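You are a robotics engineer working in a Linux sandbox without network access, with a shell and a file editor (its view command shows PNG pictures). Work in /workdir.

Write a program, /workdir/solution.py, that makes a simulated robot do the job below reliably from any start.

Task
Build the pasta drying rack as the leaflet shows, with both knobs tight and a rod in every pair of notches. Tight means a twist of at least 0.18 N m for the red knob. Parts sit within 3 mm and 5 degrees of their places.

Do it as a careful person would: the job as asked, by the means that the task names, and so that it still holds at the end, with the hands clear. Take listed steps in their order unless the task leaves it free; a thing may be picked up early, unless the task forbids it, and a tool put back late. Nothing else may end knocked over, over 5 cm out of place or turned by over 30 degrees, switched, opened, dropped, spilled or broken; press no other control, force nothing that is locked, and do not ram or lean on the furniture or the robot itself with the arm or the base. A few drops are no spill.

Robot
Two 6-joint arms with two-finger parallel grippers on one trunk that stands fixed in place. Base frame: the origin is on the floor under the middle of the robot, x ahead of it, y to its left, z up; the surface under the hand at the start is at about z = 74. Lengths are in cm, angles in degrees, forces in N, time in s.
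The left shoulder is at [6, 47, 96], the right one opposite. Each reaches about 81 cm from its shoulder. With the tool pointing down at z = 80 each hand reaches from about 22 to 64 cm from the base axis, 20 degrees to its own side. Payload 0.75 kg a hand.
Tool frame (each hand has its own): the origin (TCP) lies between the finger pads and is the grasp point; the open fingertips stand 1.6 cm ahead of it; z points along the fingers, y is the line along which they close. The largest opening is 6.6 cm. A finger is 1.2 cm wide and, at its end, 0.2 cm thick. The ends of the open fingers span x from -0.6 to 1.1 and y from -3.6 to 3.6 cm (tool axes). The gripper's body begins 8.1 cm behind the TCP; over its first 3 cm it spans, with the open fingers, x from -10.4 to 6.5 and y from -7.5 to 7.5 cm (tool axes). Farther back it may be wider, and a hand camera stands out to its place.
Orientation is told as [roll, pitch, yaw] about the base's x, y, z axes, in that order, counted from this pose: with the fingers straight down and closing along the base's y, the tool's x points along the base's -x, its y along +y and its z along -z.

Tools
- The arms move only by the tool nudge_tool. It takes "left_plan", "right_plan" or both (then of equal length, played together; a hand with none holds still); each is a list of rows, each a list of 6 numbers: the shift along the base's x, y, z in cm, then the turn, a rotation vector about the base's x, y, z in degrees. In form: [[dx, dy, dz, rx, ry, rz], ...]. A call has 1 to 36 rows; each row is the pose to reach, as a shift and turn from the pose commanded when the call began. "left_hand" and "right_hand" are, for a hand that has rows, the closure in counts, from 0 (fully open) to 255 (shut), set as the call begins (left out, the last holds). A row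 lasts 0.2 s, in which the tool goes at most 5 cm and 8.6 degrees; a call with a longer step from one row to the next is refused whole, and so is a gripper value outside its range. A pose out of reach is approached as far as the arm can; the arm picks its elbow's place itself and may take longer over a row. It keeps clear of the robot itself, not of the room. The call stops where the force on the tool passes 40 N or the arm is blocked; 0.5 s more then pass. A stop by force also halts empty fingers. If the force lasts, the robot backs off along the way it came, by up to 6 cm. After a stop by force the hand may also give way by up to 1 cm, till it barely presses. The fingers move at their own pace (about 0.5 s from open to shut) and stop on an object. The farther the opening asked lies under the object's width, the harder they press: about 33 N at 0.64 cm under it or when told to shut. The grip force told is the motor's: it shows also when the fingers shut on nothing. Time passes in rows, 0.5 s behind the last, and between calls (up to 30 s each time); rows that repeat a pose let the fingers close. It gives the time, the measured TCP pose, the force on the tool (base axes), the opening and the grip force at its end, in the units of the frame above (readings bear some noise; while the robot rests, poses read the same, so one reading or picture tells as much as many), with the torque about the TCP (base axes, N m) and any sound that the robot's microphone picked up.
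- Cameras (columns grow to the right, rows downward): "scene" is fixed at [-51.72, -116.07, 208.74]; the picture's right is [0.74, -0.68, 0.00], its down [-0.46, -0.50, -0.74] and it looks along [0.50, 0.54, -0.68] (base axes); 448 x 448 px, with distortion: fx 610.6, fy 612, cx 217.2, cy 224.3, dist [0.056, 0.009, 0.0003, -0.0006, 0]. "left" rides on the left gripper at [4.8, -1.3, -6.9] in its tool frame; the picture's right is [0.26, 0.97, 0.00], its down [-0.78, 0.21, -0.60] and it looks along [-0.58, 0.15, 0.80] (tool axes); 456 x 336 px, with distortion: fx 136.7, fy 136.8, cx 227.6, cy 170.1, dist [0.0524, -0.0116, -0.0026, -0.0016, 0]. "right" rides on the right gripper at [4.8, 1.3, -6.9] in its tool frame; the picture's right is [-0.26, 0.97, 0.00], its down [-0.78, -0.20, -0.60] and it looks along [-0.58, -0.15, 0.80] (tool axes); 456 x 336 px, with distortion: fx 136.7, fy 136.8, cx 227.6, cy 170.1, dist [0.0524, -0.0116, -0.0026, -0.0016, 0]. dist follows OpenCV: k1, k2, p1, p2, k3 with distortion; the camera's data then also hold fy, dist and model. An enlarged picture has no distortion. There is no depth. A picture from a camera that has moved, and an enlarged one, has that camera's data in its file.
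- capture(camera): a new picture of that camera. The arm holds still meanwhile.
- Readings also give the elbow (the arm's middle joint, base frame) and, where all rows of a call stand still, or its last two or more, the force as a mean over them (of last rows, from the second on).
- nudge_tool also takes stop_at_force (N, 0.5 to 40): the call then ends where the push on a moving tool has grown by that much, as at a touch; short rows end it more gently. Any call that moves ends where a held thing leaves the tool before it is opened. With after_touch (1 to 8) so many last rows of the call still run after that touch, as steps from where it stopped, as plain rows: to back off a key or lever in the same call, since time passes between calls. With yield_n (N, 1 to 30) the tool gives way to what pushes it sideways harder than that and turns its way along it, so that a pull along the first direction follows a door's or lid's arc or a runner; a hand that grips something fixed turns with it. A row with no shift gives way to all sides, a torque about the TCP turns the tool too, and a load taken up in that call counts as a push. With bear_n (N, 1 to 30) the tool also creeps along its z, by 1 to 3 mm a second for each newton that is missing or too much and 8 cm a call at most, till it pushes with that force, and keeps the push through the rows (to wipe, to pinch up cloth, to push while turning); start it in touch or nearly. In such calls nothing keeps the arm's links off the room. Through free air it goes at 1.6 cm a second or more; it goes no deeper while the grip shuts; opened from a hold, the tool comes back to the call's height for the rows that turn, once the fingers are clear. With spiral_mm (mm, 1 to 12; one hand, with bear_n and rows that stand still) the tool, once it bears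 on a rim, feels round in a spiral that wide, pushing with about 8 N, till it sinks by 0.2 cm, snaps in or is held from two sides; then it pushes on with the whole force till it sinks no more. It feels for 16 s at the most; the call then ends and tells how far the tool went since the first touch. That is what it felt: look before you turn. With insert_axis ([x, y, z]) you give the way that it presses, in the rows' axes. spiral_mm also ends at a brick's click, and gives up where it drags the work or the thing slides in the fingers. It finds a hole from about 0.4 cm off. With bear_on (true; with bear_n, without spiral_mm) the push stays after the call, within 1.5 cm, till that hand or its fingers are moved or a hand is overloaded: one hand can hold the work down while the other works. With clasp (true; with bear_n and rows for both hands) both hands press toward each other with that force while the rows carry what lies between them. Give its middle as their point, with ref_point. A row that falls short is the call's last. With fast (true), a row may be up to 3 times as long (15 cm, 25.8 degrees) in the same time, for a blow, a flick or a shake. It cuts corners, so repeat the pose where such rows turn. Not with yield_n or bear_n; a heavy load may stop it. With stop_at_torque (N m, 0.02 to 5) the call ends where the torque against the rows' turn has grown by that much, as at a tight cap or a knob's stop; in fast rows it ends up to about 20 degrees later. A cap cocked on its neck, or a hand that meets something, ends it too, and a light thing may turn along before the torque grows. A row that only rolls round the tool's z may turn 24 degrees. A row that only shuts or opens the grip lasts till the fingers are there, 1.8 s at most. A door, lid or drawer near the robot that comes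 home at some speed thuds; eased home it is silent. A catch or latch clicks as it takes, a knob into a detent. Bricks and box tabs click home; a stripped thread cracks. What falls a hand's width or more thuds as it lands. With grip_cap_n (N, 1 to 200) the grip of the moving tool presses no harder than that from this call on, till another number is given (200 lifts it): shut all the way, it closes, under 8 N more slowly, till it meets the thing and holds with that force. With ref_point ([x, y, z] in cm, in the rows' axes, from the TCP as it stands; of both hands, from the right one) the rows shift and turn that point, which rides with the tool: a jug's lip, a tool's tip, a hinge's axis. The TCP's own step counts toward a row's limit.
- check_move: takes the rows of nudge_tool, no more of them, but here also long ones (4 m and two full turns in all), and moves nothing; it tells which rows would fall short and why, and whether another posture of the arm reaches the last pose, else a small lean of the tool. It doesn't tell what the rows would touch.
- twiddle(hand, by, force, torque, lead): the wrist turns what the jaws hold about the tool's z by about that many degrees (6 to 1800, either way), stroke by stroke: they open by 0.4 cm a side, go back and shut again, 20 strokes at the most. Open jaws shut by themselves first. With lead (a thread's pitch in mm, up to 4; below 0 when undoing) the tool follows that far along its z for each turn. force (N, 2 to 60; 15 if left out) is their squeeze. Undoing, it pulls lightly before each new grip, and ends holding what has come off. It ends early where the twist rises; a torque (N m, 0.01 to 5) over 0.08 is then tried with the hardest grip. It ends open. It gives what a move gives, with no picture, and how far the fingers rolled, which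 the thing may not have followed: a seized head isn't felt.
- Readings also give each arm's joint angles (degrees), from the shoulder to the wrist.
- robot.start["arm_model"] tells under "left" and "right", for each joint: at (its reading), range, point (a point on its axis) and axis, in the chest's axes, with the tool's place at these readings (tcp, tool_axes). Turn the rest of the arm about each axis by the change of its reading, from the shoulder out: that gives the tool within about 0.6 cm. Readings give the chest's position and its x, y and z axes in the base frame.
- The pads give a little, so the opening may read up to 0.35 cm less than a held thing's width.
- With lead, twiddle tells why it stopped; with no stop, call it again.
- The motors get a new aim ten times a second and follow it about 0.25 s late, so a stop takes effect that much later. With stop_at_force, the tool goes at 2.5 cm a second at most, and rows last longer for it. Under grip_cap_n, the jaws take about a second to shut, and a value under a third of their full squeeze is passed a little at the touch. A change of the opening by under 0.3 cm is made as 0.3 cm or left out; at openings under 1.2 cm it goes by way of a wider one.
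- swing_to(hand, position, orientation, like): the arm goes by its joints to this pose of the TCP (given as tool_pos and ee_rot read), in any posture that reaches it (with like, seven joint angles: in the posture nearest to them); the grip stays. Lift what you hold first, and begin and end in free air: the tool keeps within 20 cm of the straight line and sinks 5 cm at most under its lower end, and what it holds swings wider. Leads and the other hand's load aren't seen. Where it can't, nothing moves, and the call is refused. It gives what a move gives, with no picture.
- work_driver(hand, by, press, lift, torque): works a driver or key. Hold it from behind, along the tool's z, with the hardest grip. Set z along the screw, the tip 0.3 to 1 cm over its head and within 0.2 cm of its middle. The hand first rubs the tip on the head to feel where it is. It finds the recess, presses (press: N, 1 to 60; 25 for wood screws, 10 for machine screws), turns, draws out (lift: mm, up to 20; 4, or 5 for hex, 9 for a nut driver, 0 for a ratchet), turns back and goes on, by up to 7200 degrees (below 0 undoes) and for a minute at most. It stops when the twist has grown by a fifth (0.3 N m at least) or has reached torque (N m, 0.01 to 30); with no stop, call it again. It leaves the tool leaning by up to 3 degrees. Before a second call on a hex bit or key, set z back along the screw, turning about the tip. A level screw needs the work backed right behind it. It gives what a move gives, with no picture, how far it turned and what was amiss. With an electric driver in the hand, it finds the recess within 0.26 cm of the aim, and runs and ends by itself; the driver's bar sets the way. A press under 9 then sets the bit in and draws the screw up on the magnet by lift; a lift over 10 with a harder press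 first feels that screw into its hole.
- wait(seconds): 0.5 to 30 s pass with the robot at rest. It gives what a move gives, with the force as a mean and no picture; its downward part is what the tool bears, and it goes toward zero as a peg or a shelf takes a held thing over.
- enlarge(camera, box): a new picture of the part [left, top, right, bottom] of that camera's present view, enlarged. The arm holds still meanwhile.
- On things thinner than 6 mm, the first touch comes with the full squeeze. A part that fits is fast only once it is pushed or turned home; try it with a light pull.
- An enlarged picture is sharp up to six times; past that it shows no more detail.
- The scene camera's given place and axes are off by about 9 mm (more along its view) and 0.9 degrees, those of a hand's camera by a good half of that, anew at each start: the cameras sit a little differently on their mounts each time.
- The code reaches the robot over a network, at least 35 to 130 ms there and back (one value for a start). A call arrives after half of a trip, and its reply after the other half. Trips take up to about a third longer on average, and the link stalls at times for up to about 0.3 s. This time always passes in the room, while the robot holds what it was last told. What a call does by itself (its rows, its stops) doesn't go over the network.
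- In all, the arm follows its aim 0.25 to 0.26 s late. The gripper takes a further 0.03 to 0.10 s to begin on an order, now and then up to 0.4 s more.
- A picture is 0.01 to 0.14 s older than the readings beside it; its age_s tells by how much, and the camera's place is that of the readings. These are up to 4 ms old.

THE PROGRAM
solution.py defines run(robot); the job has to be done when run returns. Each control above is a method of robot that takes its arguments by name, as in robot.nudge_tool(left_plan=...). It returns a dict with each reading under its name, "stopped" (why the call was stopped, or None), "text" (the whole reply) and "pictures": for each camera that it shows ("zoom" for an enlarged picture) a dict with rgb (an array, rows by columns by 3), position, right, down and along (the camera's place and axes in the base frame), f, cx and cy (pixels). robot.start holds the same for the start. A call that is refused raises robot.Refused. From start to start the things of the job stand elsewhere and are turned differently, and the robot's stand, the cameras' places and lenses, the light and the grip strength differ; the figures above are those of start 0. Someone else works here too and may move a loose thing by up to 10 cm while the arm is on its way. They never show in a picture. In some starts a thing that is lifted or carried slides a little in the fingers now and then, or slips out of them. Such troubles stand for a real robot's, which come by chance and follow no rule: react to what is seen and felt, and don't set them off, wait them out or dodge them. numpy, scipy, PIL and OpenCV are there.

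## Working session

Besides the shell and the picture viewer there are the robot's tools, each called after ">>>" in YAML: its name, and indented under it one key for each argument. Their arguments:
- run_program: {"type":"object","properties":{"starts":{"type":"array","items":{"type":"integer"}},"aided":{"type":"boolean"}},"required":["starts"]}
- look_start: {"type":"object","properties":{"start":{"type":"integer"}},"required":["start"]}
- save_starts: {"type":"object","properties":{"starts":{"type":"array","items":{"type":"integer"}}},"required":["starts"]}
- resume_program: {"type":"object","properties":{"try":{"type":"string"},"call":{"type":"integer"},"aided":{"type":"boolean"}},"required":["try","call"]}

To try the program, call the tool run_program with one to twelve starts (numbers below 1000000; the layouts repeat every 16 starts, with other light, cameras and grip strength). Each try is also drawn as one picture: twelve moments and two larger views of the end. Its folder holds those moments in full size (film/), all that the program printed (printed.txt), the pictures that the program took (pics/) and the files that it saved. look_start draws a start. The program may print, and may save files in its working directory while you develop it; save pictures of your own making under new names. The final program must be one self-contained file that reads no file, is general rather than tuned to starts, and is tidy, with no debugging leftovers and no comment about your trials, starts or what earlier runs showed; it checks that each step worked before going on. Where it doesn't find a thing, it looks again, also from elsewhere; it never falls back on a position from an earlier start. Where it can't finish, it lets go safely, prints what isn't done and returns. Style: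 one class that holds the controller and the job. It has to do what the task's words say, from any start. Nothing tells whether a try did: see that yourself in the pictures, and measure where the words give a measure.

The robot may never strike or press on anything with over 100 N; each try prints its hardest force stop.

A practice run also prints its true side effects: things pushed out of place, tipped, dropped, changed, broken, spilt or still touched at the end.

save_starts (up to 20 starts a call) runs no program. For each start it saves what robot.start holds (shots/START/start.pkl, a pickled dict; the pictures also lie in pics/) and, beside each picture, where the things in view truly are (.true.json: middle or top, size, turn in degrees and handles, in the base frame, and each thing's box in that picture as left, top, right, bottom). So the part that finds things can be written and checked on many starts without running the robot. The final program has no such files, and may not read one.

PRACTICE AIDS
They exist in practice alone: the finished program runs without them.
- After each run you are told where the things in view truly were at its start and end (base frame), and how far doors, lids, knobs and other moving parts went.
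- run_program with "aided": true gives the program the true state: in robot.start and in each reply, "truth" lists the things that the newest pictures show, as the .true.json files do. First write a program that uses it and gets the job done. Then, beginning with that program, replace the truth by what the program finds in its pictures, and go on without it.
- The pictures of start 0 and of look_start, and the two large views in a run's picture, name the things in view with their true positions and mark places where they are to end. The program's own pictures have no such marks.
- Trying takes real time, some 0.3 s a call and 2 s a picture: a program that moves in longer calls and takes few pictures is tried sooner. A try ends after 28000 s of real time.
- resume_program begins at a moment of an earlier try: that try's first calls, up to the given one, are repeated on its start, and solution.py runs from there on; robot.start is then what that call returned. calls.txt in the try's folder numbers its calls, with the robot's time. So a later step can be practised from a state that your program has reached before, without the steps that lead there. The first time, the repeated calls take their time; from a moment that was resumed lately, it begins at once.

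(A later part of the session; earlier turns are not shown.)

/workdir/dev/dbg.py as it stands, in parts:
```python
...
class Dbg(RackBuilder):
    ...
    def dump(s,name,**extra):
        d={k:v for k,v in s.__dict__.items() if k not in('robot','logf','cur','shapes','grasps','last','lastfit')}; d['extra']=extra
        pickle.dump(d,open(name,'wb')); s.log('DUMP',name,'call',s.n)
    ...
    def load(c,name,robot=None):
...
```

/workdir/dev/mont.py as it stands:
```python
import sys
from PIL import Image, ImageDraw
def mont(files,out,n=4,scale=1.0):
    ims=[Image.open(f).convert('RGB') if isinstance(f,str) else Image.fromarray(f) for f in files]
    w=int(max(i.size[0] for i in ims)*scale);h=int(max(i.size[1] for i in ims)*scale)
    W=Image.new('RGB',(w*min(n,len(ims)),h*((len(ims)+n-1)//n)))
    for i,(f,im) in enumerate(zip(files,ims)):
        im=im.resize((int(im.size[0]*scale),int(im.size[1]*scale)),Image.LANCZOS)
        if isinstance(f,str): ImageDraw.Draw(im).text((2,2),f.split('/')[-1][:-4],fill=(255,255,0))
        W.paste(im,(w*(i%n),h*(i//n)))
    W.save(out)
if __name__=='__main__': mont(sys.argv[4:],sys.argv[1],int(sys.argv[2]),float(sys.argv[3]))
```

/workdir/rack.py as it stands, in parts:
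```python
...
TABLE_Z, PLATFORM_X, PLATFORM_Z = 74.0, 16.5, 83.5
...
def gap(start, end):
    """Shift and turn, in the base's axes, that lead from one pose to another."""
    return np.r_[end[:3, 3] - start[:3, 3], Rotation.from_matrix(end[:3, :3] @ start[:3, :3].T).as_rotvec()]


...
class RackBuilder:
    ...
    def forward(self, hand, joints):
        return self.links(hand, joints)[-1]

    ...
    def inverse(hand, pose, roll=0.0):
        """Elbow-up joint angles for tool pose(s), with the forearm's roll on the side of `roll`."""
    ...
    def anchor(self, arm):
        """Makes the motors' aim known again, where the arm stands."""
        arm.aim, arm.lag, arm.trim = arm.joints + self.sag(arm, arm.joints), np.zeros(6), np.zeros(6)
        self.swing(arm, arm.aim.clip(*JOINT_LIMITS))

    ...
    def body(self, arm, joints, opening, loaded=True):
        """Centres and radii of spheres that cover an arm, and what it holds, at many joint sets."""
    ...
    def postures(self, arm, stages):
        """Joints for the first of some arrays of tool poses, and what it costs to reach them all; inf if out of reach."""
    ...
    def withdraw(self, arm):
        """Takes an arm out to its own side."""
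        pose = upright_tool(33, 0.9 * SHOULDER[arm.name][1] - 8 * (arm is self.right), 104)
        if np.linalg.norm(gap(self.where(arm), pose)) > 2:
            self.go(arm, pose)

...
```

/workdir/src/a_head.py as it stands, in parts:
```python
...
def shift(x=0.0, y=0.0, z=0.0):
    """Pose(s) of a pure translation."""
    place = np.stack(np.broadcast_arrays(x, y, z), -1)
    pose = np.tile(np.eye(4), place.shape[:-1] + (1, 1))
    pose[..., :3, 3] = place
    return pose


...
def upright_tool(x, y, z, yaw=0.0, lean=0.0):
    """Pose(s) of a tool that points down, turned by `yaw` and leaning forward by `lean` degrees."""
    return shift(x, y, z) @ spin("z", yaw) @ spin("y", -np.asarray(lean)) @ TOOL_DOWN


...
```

```bash
cd /workdir; grep -B3 -A3 "robot's body" runs/013_start9/log.txt runs/013_start12/log.txt -h | grep -E 'drive|PLAYF|GRASP' | sed 's/  */ /g' | cut -c1-200 | head -24; grep -B14 'SETBACK base' runs/013_start12/log.txt | head -16 | sed 's/  */ /g' | cut -c1-150; grep -B22 'SETBACK bearer 2 is not' runs/013_start12/log.txt | sed 's/  */ /g; s/ q \[[^]]*\]//' | cut -c1-150
```

```text
[186 238s] drive right 2 1.5s at [24.8 3.01 79.4 ] miss [-0.04 0.04 -0.1 0.05 0.09 0.01] q [ 0.01 0.12 -0.04 0.12 -0.1 -0.04] F [0.6, 0.3, 2.3] o 4.65
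[188 240s] drive right 3 1.5s FAILED at [24.73 3.09 76.38] miss [ 0.06 -0.02 -0.57 -0.03 0.12 -0.15] q [-0.1 0.67 -0.12 0.11 -0.48 -0.01] F [-0.4, 0.4, 3.0] o 4.65
[189 240s] drive right 1 0.9s FAILED at [24.7 3.07 76.32] miss [ 0.09 0.01 -0.51 0.03 0.1 -0.16] q [-0.12 0.63 -0.16 0.11 -0.46 -0.01] F [-0.3, -0.4, 2.8] o 4.65
[239 285s] drive right 2 1.4s at [23.13 5.18 79.46] miss [ 0.02 0.21 -0.16 0.62 -0.13 0.05] q [ 0.03 0.1 0.12 0.07 -0.86 -0.04] F [0.5, 1.6, 3.3] o 4.58
[241 286s] drive right 3 1.0s FAILED at [23.1 5.08 78.93] miss [ 0.05 0.28 -3.13 0.66 -0.17 0.08] q [ 0.03 3.19 0.13 0.04 -4. -0.07] F [0.2, 1.4, 3.1] o 4.58
[242 286s] drive right 3 0.9s FAILED at [23.1 5.07 78.9 ] miss [ 0.05 0.29 -3.1 0.67 -0.16 0.07] q [ 0.03 3.17 0.1 0.06 -3.95 -0.07] F [0.8, 1.6, 2.5] o 4.58
[245 290s] drive right 3 1.3s at [23. 5.04 80.76] miss [ 0.15 0.32 1.05 1.17 -0.25 -0.26] q [-0.09 -1. -0.18 0.14 -0.01 0.13] F [2.3, 5.5, -3.5] o 4.62
[267 319s] drive left 5 2.8s at [ 33.08 42.32 104.01] miss [-0.08 -0.02 -0.01 0.01 0.02 0.02] q [-0.07 -0.12 0.14 0. 0.01 -0.09] F [7.0, -2.0, 3.3] o 6.59
[267 319s] GRASP right bearer 2 4
[268 325s] drive right 52 6.1s FAILED at [22.65 5.69 81.31] miss [ 0.7 -0.34 0.46 0.77 0.31 -0.17] q [-0.99 -1.15 1.32 0.55 -0.76 -1.01] F [-1.7, -7.5, 1.5] o 4.6
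[269 326s] drive right 2 0.8s at [23.36 5.12 80.9 ] miss [-0. 0.24 0.87 1.34 -0.46 0.07] q [ 0.08 -1.38 0.91 0.02 -0.95 -0.03] F [4.8, 12.0, -2.2] o 4.6
[270 327s] drive right 1 1.0s at [23.29 5.21 81.57] miss [ 0.06 0.15 0.2 0.17 -0.15 -0.1 ] q [ 0.02 0.06 -0.51 -0.09 0.24 0.16] F [4.5, 14.7, -3.2] o 4.6
[272 329s] drive right 2 1.4s at [23.25 5.52 79.64] miss [-0.08 -0.12 -0.41 -0.33 0.28 0.25] q [-0.02 0.36 0.12 0.17 -0.07 -0.33] F [1.1, 1.7, 2.6] o 4.6
[274 330s] drive right 3 1.1s FAILED at [23.18 5.46 76.79] miss [-0.09 -0.11 -1.05 -0.34 0.14 0.13] q [ 0.05 1.07 0.03 0.03 -0.73 -0.1 ] F [-0.2, 2.0, 2.6] o 4.6
[275 330s] drive right 1 0.8s FAILED at [23.17 5.45 76.76] miss [-0.08 -0.1 -1.02 -0.32 0.14 0.08] q [ 0.04 1.05 0.02 0.04 -0.72 -0.08] F [0.6, 1.8, 2.7] o 4.6
[130 152s] v 46 upright 1 OK q=0.87/0.50 n=207 d [-0. 0.09 -0.39 -0.21 -0. -0.02]
[131 154s] drive right 2 1.4s at [ 42.47 -59.32 79.17] miss [-0.01 -0.09 -0.05 -0.05 -0.19 -0.08] q [-0.13 -0.04 0.14 -0.03 -0.29 -0.01] F [1.8, 0.1, 
[131 154s] settled True [-0.01 -0.09 -0.05 -0.05 -0.19 -0.08]
[132 154s] v 47 upright 1 OK q=0.87/0.55 n=197 d [ 0.01 0.02 0. -0.01 -0.04 -0.13]
[133 155s] drive right 3 1.3s at [ 41.05 -59.38 75.91] miss [ 0.15 -0.01 -0.06 -0.04 0.07 0.25] q [ 0.11 0.3 -0.43 -0.11 0.19 -0.08] F [2.6, -0.5, 2.4
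[133 155s] settled True [ 0.15 -0.01 -0.06 -0.04 0.07 0.25]
[134 156s] gripped 2.52
[135 158s] drive right 5 1.4s at [ 41. -59.43 81.64] miss [ 0.02 0.02 0.24 -0.25 -0.31 -0.22] q [ 0.06 -0.46 0.18 -0.05 -0.06 0.33] F [0.0, -0.5, -5.4
[136 158s] v 48 upright 1 OK q=0.86/0.82 n=119 d [ 0. -0.04 -0.02 -0.2 0.68 -0.97]
[137 163s] drive right 35 5.7s at [ 33.26 -36.77 85.65] miss [-0.2 0.07 -0.69 -1.11 -0.32 1.35] q [ 0.26 1.15 -0.45 -0.75 0.78 -1.43] F [1.9, -1.6, 0.
[138 164s] drive right 3 1.2s at [ 32.09 -39.2 85.31] miss [-0.03 -0.12 -0.12 -0.27 0.1 0.32] q [-0.21 0.13 -0.26 -0.61 0.17 0.13] F [-2.3, 1.9, 2.3] 
[139 164s] v 49 upright 1 OK q=0.77/0.35 n=97 d [-0.04 0. 0.05 0.04 -0.44 0.01]
[139 164s] v 49 tray 1 BAD q=0.35/0.15 n=141 d [-0.08 0.07 -0.04 0.02 -0.32 0.34]
[139 164s] v 49 base 1 BAD q=0.36/0.08 n=83 d [-0. -0.08 0.18 -0.06 -0.14 -0.03]
[139 164s] SETBACK base 1 is not where it was ['build', 'fill', 'fit_part', 'mislay']
--
[281 339s] v 88 bearer 2 OK q=0.81/0.45 n=109 d [-0. 0. 0. -0.18 0.02 0.09]
[281 339s] v 88 upright 1 OK q=0.75/0.53 n=86 d [ 0.2 -0.02 -0.18 -0.14 0.05 0.13]
[281 339s] v 88 tray 1 OK q=0.87/0.50 n=153 d [ 0.02 -0.09 -0.04 -0.07 0.05 0.05]
[281 339s] v 88 base 1 OK q=0.83/0.51 n=142 d [ 0.01 0.04 0.06 -0.01 -0.1 0.04]
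[282 341s] drive right 3 1.7s at [ 34.26 -36.63 98.82] miss [ 0.22 0.39 1.03 0.71 -0.9 0.18] F [-6.3, -4.4, -1.0] o 2.54
[283 342s] drive right 1 1.0s at [ 34.02 -36.2 99.37] miss [ 0.46 -0.04 0.48 -0.35 -0.23 -0.15] F [1.5, -0.2, -4.7] o 2.54
[283 342s] settled False [ 0.48 -0.06 0.47 -0.35 -0.23 -0.15]
[284 342s] v 89 bearer 2 OK q=0.79/0.46 n=72 d [ 0. 0.01 -0.01 -0.12 -0.01 0.01]
[284 342s] v 89 upright 1 BAD q=0.11/0.08 n=32 d [-0.03 -0.01 -0. 0.01 0.05 -0. ]
[284 342s] v 89 tray 1 OK q=0.87/0.53 n=275 d [-0. -0.05 -0.13 0.03 0.19 0.1 ]
[284 342s] v 89 base 1 OK q=0.77/0.50 n=155 d [ 0. 0.04 0.02 0.02 -0.05 0.13]
[285 343s] drive right 1 1.3s at [ 34.18 -36.32 98.84] miss [ 0.31 0.07 1.02 0.32 -0.96 -0.15] F [-5.2, -2.2, -2.5] o 2.54
[286 344s] drive right 1 1.0s at [ 34.13 -36.42 99.43] miss [0.35 0.17 0.43 0.04 0.03 0.09] F [0.9, 0.4, -4.2] o 2.54
[287 345s] drive right 1 0.8s at [ 34.23 -36.4 99. ] miss [ 0.26 0.15 0.86 0.36 -0.71 0.01] F [-3.0, -1.6, -1.0] o 2.54
[288 346s] drive right 1 1.0s at [ 34.16 -36.32 99.34] miss [ 0.33 0.07 0.52 -0.08 -0.23 0.01] F [3.1, 0.8, -4.1] o 2.54
[288 346s] settled False [ 0.34 0.07 0.52 -0.08 -0.23 0.01]
[289 347s] drive right 1 1.2s at [ 34.62 -36.29 98.38] miss [-0.13 0.04 0.18 -0.08 0.78 0.17] F [0.1, 1.0, 15.8] o 2.54
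[290 348s] drive right 2 1.1s at [ 34.97 -36.18 96.94] miss [-0.48 -0.07 -0.3 -0.64 1.75 0.25] F [2.3, -0.3, 21.4] o 2.58
[292 351s] pushed 10 [ 34.6 -36.32 96.07] [1.0, 0.0, 11.5]
[292 351s] LOWERED True [ 0.13 -0.05 -0.68 0.14 -0.28 -0.41]
[294 353s] drive right 4 1.4s at [ 34.05 -36.35 101.22] miss [ 0.33 0.13 0.58 0.21 -0.22 -0.11] F [-0.3, 0.5, -3.4] o 3.65
[295 353s] v 90 bearer 2 OK q=0.69/0.28 n=131 d [ -0.04 -0.01 0.97 1.84 -16.67 2.05]
[295 353s] SETBACK bearer 2 is not in its seat ['build', 'fill', 'fit_part', 'check']
```

```bash
cd /workdir; python3 dev/mont.py /tmp/m.png 3 1 runs/013_start12/v04{3,4,9}.jpg; grep -A60 'FILLED tray' runs/013_start12/log.txt | grep -E 'base|LOWERED|pushed|FILLED' | sed 's/  */ /g' | cut -c1-130; grep -E '^\[[0-9]+ [0-9]+s\] base 1' runs/013_start12/log.txt
cat > solution.py <<'E'
import sys; sys.path.insert(0,'/workdir/dev')
from dbg import *
import re
def run(robot):
    b=Dbg(robot); out=[]
    for a in b.arms: b.anchor(a)
    b.withdraw(b.left)
    arm=b.right
    for x,y in ((21,5),(23,5),(25,5),(23,-10),(21,-20),(23,15),(21,-30),(24,-40),(23,-65)):
      for yaw in (-135,-90,-45,0,45,90,135,180):
        for pitch in (-20,0,20):
            goal=upright_tool(x,y,92,yaw,pitch); j,c=b.postures(arm,[goal[None],shift(z=-16)@goal[None]])
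            if not np.isfinite(c[0]): continue
            seg=np.linspace(arm.aim,j[0,0],12)[1:]; P0=b.forward('right',arm.aim)
            poses=list(b.forward('right',seg))+[shift(z=-d)@goal for d in np.arange(6,16.6,0.5)]
            rows=np.array([gap(P0,p) for p in poses]); rows[:,3:]=np.degrees(rows[:,3:])
            try: t=robot.check_move(right_plan=rows.round(3).tolist())['text']
            except robot.Refused as e: t='REF '+str(e)
            out.append((x,y,yaw,pitch,poses,t))
    pickle.dump(out,open('body.pkl','wb')); print(len(out))
E
```

```text
[103 120s] FILLED tray 1 [ 0.1 0.07 -0.12 -0.21 0.18 0.08]
[114 135s] v 43 base 1 OK q=0.87/0.50 n=76 d [-0.09 0.1 0.1 -0.01 -0.17 0.26]
[117 137s] v 44 base 1 OK q=0.87/0.50 n=86 d [-0.09 0.03 0.03 -0.1 0.03 -0.06]
[123 144s] pushed 10 [ 41.9 -15.03 81.19] [-4.4, -2.4, 5.8]
[123 144s] LOWERED True [0.1 0.15 0.06 0.13 0.21 0.69]
[126 146s] FILLED upright 2 [ 0.03 0.06 -0. -0.18 -0.11 0.02]
[139 164s] v 49 base 1 BAD q=0.36/0.08 n=83 d [-0. -0.08 0.18 -0.06 -0.14 -0.03]
[139 164s] SETBACK base 1 is not where it was ['build', 'fill', 'fit_part', 'mislay']
[20 21s] base 1  [42.3   7.19 75.53] 101.2 on None
[160 191s] base 1  [ 37.87 -25.24  75.68] 67.7 on None
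[266 316s] base 1  [ 37.84 -25.23  75.89] 67.8 on None
[373 459s] base 1  [ 37.73 -25.01  75.89] 66.5 on None
```

View /tmp/m.png

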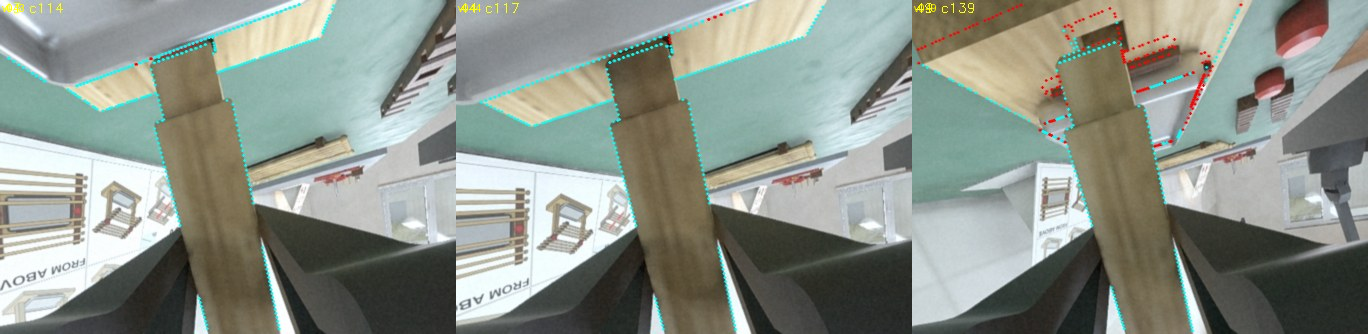

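>>> run_program:
  starts: [0]

```text
start 0: the program ran to its end; ended at 16 s after 170 calls; force stops 0; side effects: none; picture: runs/026_start0/film.png
truly, at the start (base frame, cm): rack base middle [47.5, -8.9, 75.5], turned -83.0 degrees; flour tray middle [40.9, -53.6, 74.9], turned -103.0 degrees; square upright middle [34.9, -30.6, 75.3], turned -80.0 degrees; notched bearer middle [23.1, -11.3, 74.9], turned -89.0 degrees; square upright middle [42.8, -36.5, 75.3], turned -90.0 degrees; notched bearer middle [31.5, -9.8, 74.9], turned 84.0 degrees; drying rod middle [45.7, 39.5, 74.7], turned -170.0 degrees; drying rod middle [44.0, 28.8, 75.6], turned -2.0 degrees; drying rod middle [43.9, 25.6, 75.6], turned -2.0 degrees; drying rod middle [43.8, 22.4, 75.6], turned -2.0 degrees; drying rod middle [43.7, 19.2, 75.6], turned -2.0 degrees; drying rod middle [43.6, 16.0, 75.6], turned -2.0 degrees; drying rod middle [43.5, 12.8, 75.6], turned -2.0 degrees; drying rod middle [43.5, 9.6, 75.6], turned -2.0 degrees; red knob middle [28.8, -51.2, 75.1], turned 162.0 degrees; red knob middle [27.1, -46.1, 75.1], turned -177.0 degrees
truly, at the end (base frame, cm): rack base middle [47.5, -8.9, 75.5], turned -83.0 degrees; flour tray middle [40.9, -53.6, 74.9], turned -103.0 degrees; square upright middle [34.9, -30.6, 75.3], turned -80.0 degrees; notched bearer middle [23.1, -11.3, 74.9], turned -89.0 degrees; square upright middle [42.8, -36.5, 75.3], turned -90.0 degrees; notched bearer middle [31.5, -9.8, 74.9], turned 84.0 degrees; drying rod middle [45.7, 39.5, 74.7], turned -170.0 degrees; drying rod middle [44.0, 28.8, 75.6], turned -2.0 degrees; drying rod middle [43.9, 25.6, 75.6], turned -2.0 degrees; drying rod middle [43.8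, 22.4, 75.6], turned -2.0 degrees; drying rod middle [43.7, 19.2, 75.6], turned -2.0 degrees; drying rod middle [43.6, 16.0, 75.6], turned -2.0 degrees; drying rod middle [43.5, 12.8, 75.6], turned -2.0 degrees; drying rod middle [43.5, 9.6, 75.6], turned -2.0 degrees; red knob middle [28.8, -51.2, 75.1], turned 162.0 degrees; red knob middle [27.1, -46.1, 75.1], turned -177.0 degrees
167
```

```bash
cd /workdir/dev; cat > t6.py <<'E'
from dbg import *
import re
b=Dbg.load('/workdir/runs/013_start15/f05.pkl'); arm=b.right
out=pickle.load(open('/workdir/runs/026_start0/body.pkl','rb'))
print(out[0][-1][:300])
rows=[]
for x,y,yaw,pitch,poses,t in out:
    m=[int(a) for a in re.findall(r"row (\d+)[^;]*?body",t)]
    P=np.array(poses[11:]); j=b.postures(arm,[P[:1],P[-1:]])[0][0,0]; J=b.inverse('right',P,j[3])
    pts,r=b.body(arm,J,6.6,False)
    d=np.hypot(np.maximum(pts[...,0]-PLATFORM_X,0),np.maximum(pts[...,2]-PLATFORM_Z,0))-0.2-r
    k=min(m)-12 if m else None
    if k is not None and k>=0: rows.append((x,y,yaw,pitch,round(P[k,2,3],1),round(d[k].min(),1),int(d[k].argmin()),pts[k,d[k].argmin()].round(1)))
    elif k is None and d.min()<2.5 and 'short' not in t: print('free',x,y,yaw,pitch,round(d.min(),1),np.unravel_index(d.argmin(),d.shape)[1])
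for r in rows: print(*r)
E
python3 t6.py | head -120
```

```text
right hand would fall short: row 9, 10, 11, 12, 13, 14, 15, 16, 17, 18, 19, 20, 21, 22, 23, 24, 25, 26, 27, 28, 29, 30, 31, 32, 33 (row 9: joint 6 at its end (1 is at the shoulder); short by 0.6 cm and 67.0 degrees; no clear posture reaches the last pose from here)
free 21 5 0 -20 1.3 34
free 21 5 180 0 -0.1 36
free 21 5 180 20 2.1 36
free 23 5 -45 -20 1.6 22
free 23 5 135 20 1.3 21
free 23 5 180 0 -0.1 36
free 25 5 -45 0 2.0 29
free 25 5 0 0 1.4 34
free 25 5 45 0 1.9 34
free 25 5 135 0 0.8 36
free 25 5 180 0 -0.1 36
free 23 -10 -45 -20 1.6 22
free 23 -10 45 -20 1.6 23
free 23 -10 135 20 1.3 21
free 23 -10 180 0 -0.1 36
free 21 -20 0 -20 1.3 34
free 21 -20 180 0 -0.1 36
free 21 -20 180 20 2.1 36
free 21 -30 0 -20 1.3 34
free 21 -30 180 0 -0.1 36
free 21 -30 180 20 2.1 36
free 24 -40 0 0 0.4 34
free 24 -40 135 20 2.3 21
free 23 -65 -135 -20 -3.6 36
free 23 -65 -135 20 1.3 20
free 23 -65 -90 -20 -1.3 24
free 23 -65 -90 0 -0.2 20
free 23 -65 -45 -20 1.6 22
free 23 -65 -45 0 0.1 22
free 23 -65 0 0 -0.5 34
free 23 -65 0 20 -1.7 34
free 23 -65 45 -20 1.6 23
free 23 -65 90 0 -0.2 21
free 23 -65 90 20 -1.0 33
21 5 -90 -20 85.0 0.7 0 [17.6  5.5 83.8]
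21 5 -90 0 85.0 0.7 0 [17.6  5.1 83.7]
21 5 -45 -20 84.5 1.0 2 [17.9  3.3 83.5]
21 5 -45 0 84.0 0.9 10 [17.8  2.8 84.6]
21 5 -45 20 84.0 0.7 10 [17.6  2.9 84.3]
21 5 0 0 76.0 -0.6 34 [15.5  6.5 84.6]
21 5 0 20 80.0 -0.1 22 [17.5  0.1 84.8]
21 5 45 0 84.0 0.9 11 [17.8  7.2 84.6]
21 5 45 20 84.0 0.7 11 [17.6  7.1 84.3]
21 5 90 0 85.0 0.7 1 [17.6  5.  83.7]
21 5 90 20 85.0 0.6 7 [17.4  4.6 84.3]
21 5 135 -20 83.5 0.6 13 [16.9  3.  85.1]
21 5 135 0 83.5 0.8 9 [17.9  2.6 84.1]
21 5 135 20 83.5 1.0 9 [18.1  2.4 84.2]
21 5 180 -20 80.5 0.0 21 [17.2  0.1 85.2]
23 5 -90 -20 81.5 0.7 16 [18.3  2.5 84.5]
23 5 -90 0 80.5 0.5 16 [18.3  3.7 84.2]
23 5 -45 0 79.5 0.8 22 [18.4  2.7 85.2]
23 5 0 0 76.0 -0.2 34 [17.5  6.5 84.6]
23 5 0 20 78.5 -0.5 34 [14.9  6.5 84.7]
23 5 45 0 79.5 0.8 23 [18.4  7.3 85.2]
23 5 45 20 81.5 0.6 19 [18.2  6.8 84.7]
23 5 90 0 80.5 0.5 17 [18.3  6.3 84.2]
23 5 90 20 81.0 0.5 19 [18.3  2.9 84.2]
23 5 135 0 80.0 0.9 17 [18.8  2.6 83.7]
23 5 180 -20 78.0 -1.1 36 [11.4  5.  86. ]
25 5 -90 -20 77.0 1.2 24 [18.9 -0.  85.6]
25 5 -90 0 76.0 1.3 24 [18.9  3.2 85.8]
25 5 0 20 78.5 -0.4 34 [16.9  6.5 84.7]
25 5 45 20 79.0 0.7 34 [18.2  0.3 85.2]
25 5 90 0 76.0 1.3 28 [18.9  6.8 85.8]
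25 5 90 20 76.5 1.1 33 [18.9  0.9 85.4]
25 5 180 -20 78.0 -1.1 36 [13.4  5.  86. ]
23 -10 -90 -20 81.0 0.5 16 [ 18.3 -12.5  84. ]
23 -10 -90 0 80.5 0.5 16 [ 18.3 -11.3  84.2]
23 -10 -90 20 81.0 0.5 18 [18.3 -7.9 84.2]
23 -10 -45 0 79.5 0.8 22 [ 18.4 -12.3  85.2]
23 -10 -45 20 81.5 0.6 18 [ 18.2 -11.8  84.7]
23 -10 0 0 76.0 -0.2 34 [17.5 -8.5 84.6]
23 -10 0 20 78.5 -0.5 34 [14.9 -8.5 84.7]
23 -10 45 0 79.5 0.8 23 [18.4 -7.7 85.2]
23 -10 45 20 81.5 0.6 19 [18.2 -8.2 84.7]
23 -10 90 -20 81.0 0.5 17 [18.3 -7.5 84. ]
23 -10 90 0 80.5 0.5 17 [18.3 -8.7 84.2]
23 -10 90 20 81.5 0.7 19 [ 18.3 -12.1  84.7]
23 -10 135 -20 81.5 0.4 17 [ 17.9 -11.6  84.5]
23 -10 135 0 80.0 0.9 17 [ 18.8 -12.4  83.7]
23 -10 180 -20 78.0 -1.1 36 [ 11.4 -10.   86. ]
21 -20 -90 -20 85.0 0.7 0 [ 17.6 -19.5  83.8]
21 -20 -90 0 85.0 0.7 0 [ 17.6 -19.9  83.8]
21 -20 -90 20 85.0 0.6 6 [ 17.4 -19.6  84.3]
21 -20 -45 -20 84.5 1.0 2 [ 17.9 -21.7  83.5]
21 -20 -45 0 84.0 0.9 10 [ 17.8 -22.2  84.6]
21 -20 -45 20 84.0 0.7 10 [ 17.6 -22.1  84.3]
21 -20 0 0 76.0 -0.6 34 [ 15.5 -18.5  84.6]
21 -20 0 20 80.0 -0.1 22 [ 17.5 -24.9  84.8]
21 -20 45 -20 84.5 1.0 3 [ 17.9 -18.3  83.5]
21 -20 45 0 84.0 0.9 11 [ 17.8 -17.8  84.6]
21 -20 45 20 84.0 0.7 11 [ 17.6 -17.9  84.3]
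21 -20 90 -20 85.0 0.7 1 [ 17.6 -20.5  83.8]
21 -20 90 0 85.0 0.7 1 [ 17.6 -20.   83.8]
21 -20 90 20 85.0 0.6 7 [ 17.4 -20.4  84.3]
21 -20 135 -20 83.5 0.6 13 [ 16.9 -22.   85.1]
21 -20 135 0 83.5 0.8 9 [ 17.9 -22.4  84.1]
21 -20 135 20 83.5 1.0 9 [ 18.1 -22.6  84.2]
21 -20 180 -20 80.5 0.0 21 [ 17.2 -24.9  85.2]
23 15 -90 -20 81.0 0.5 16 [18.3 12.5 84. ]
23 15 90 20 81.0 0.5 19 [18.3 12.9 84.2]
21 -30 -90 -20 85.0 0.7 0 [ 17.6 -29.5  83.8]
21 -30 -90 0 85.0 0.7 0 [ 17.6 -30.   83.7]
21 -30 -90 20 85.0 0.6 6 [ 17.4 -29.6  84.3]
21 -30 -45 -20 84.5 1.0 2 [ 17.9 -31.7  83.5]
21 -30 -45 0 84.0 0.9 10 [ 17.8 -32.2  84.6]
21 -30 -45 20 84.0 0.7 10 [ 17.6 -32.1  84.3]
21 -30 0 0 76.0 -0.6 34 [ 15.5 -28.5  84.6]
21 -30 0 20 80.0 -0.1 22 [ 17.5 -34.9  84.8]
21 -30 45 -20 84.5 1.0 3 [ 17.9 -28.3  83.5]
21 -30 45 0 84.0 0.9 11 [ 17.8 -27.8  84.6]
21 -30 45 20 84.0 0.7 11 [ 17.6 -27.9  84.3]
21 -30 90 -20 85.0 0.7 1 [ 17.6 -30.5  83.8]
21 -30 90 0 85.0 0.7 1 [ 17.6 -30.1  83.7]
21 -30 90 20 85.0 0.6 7 [ 17.4 -30.4  84.3]
21 -30 135 -20 83.5 0.6 13 [ 16.9 -32.   85.1]
21 -30 135 0 83.5 0.8 9 [ 17.9 -32.4  84.1]
21 -30 135 20 83.5 1.0 9 [ 18.1 -32.6  84.2]
```

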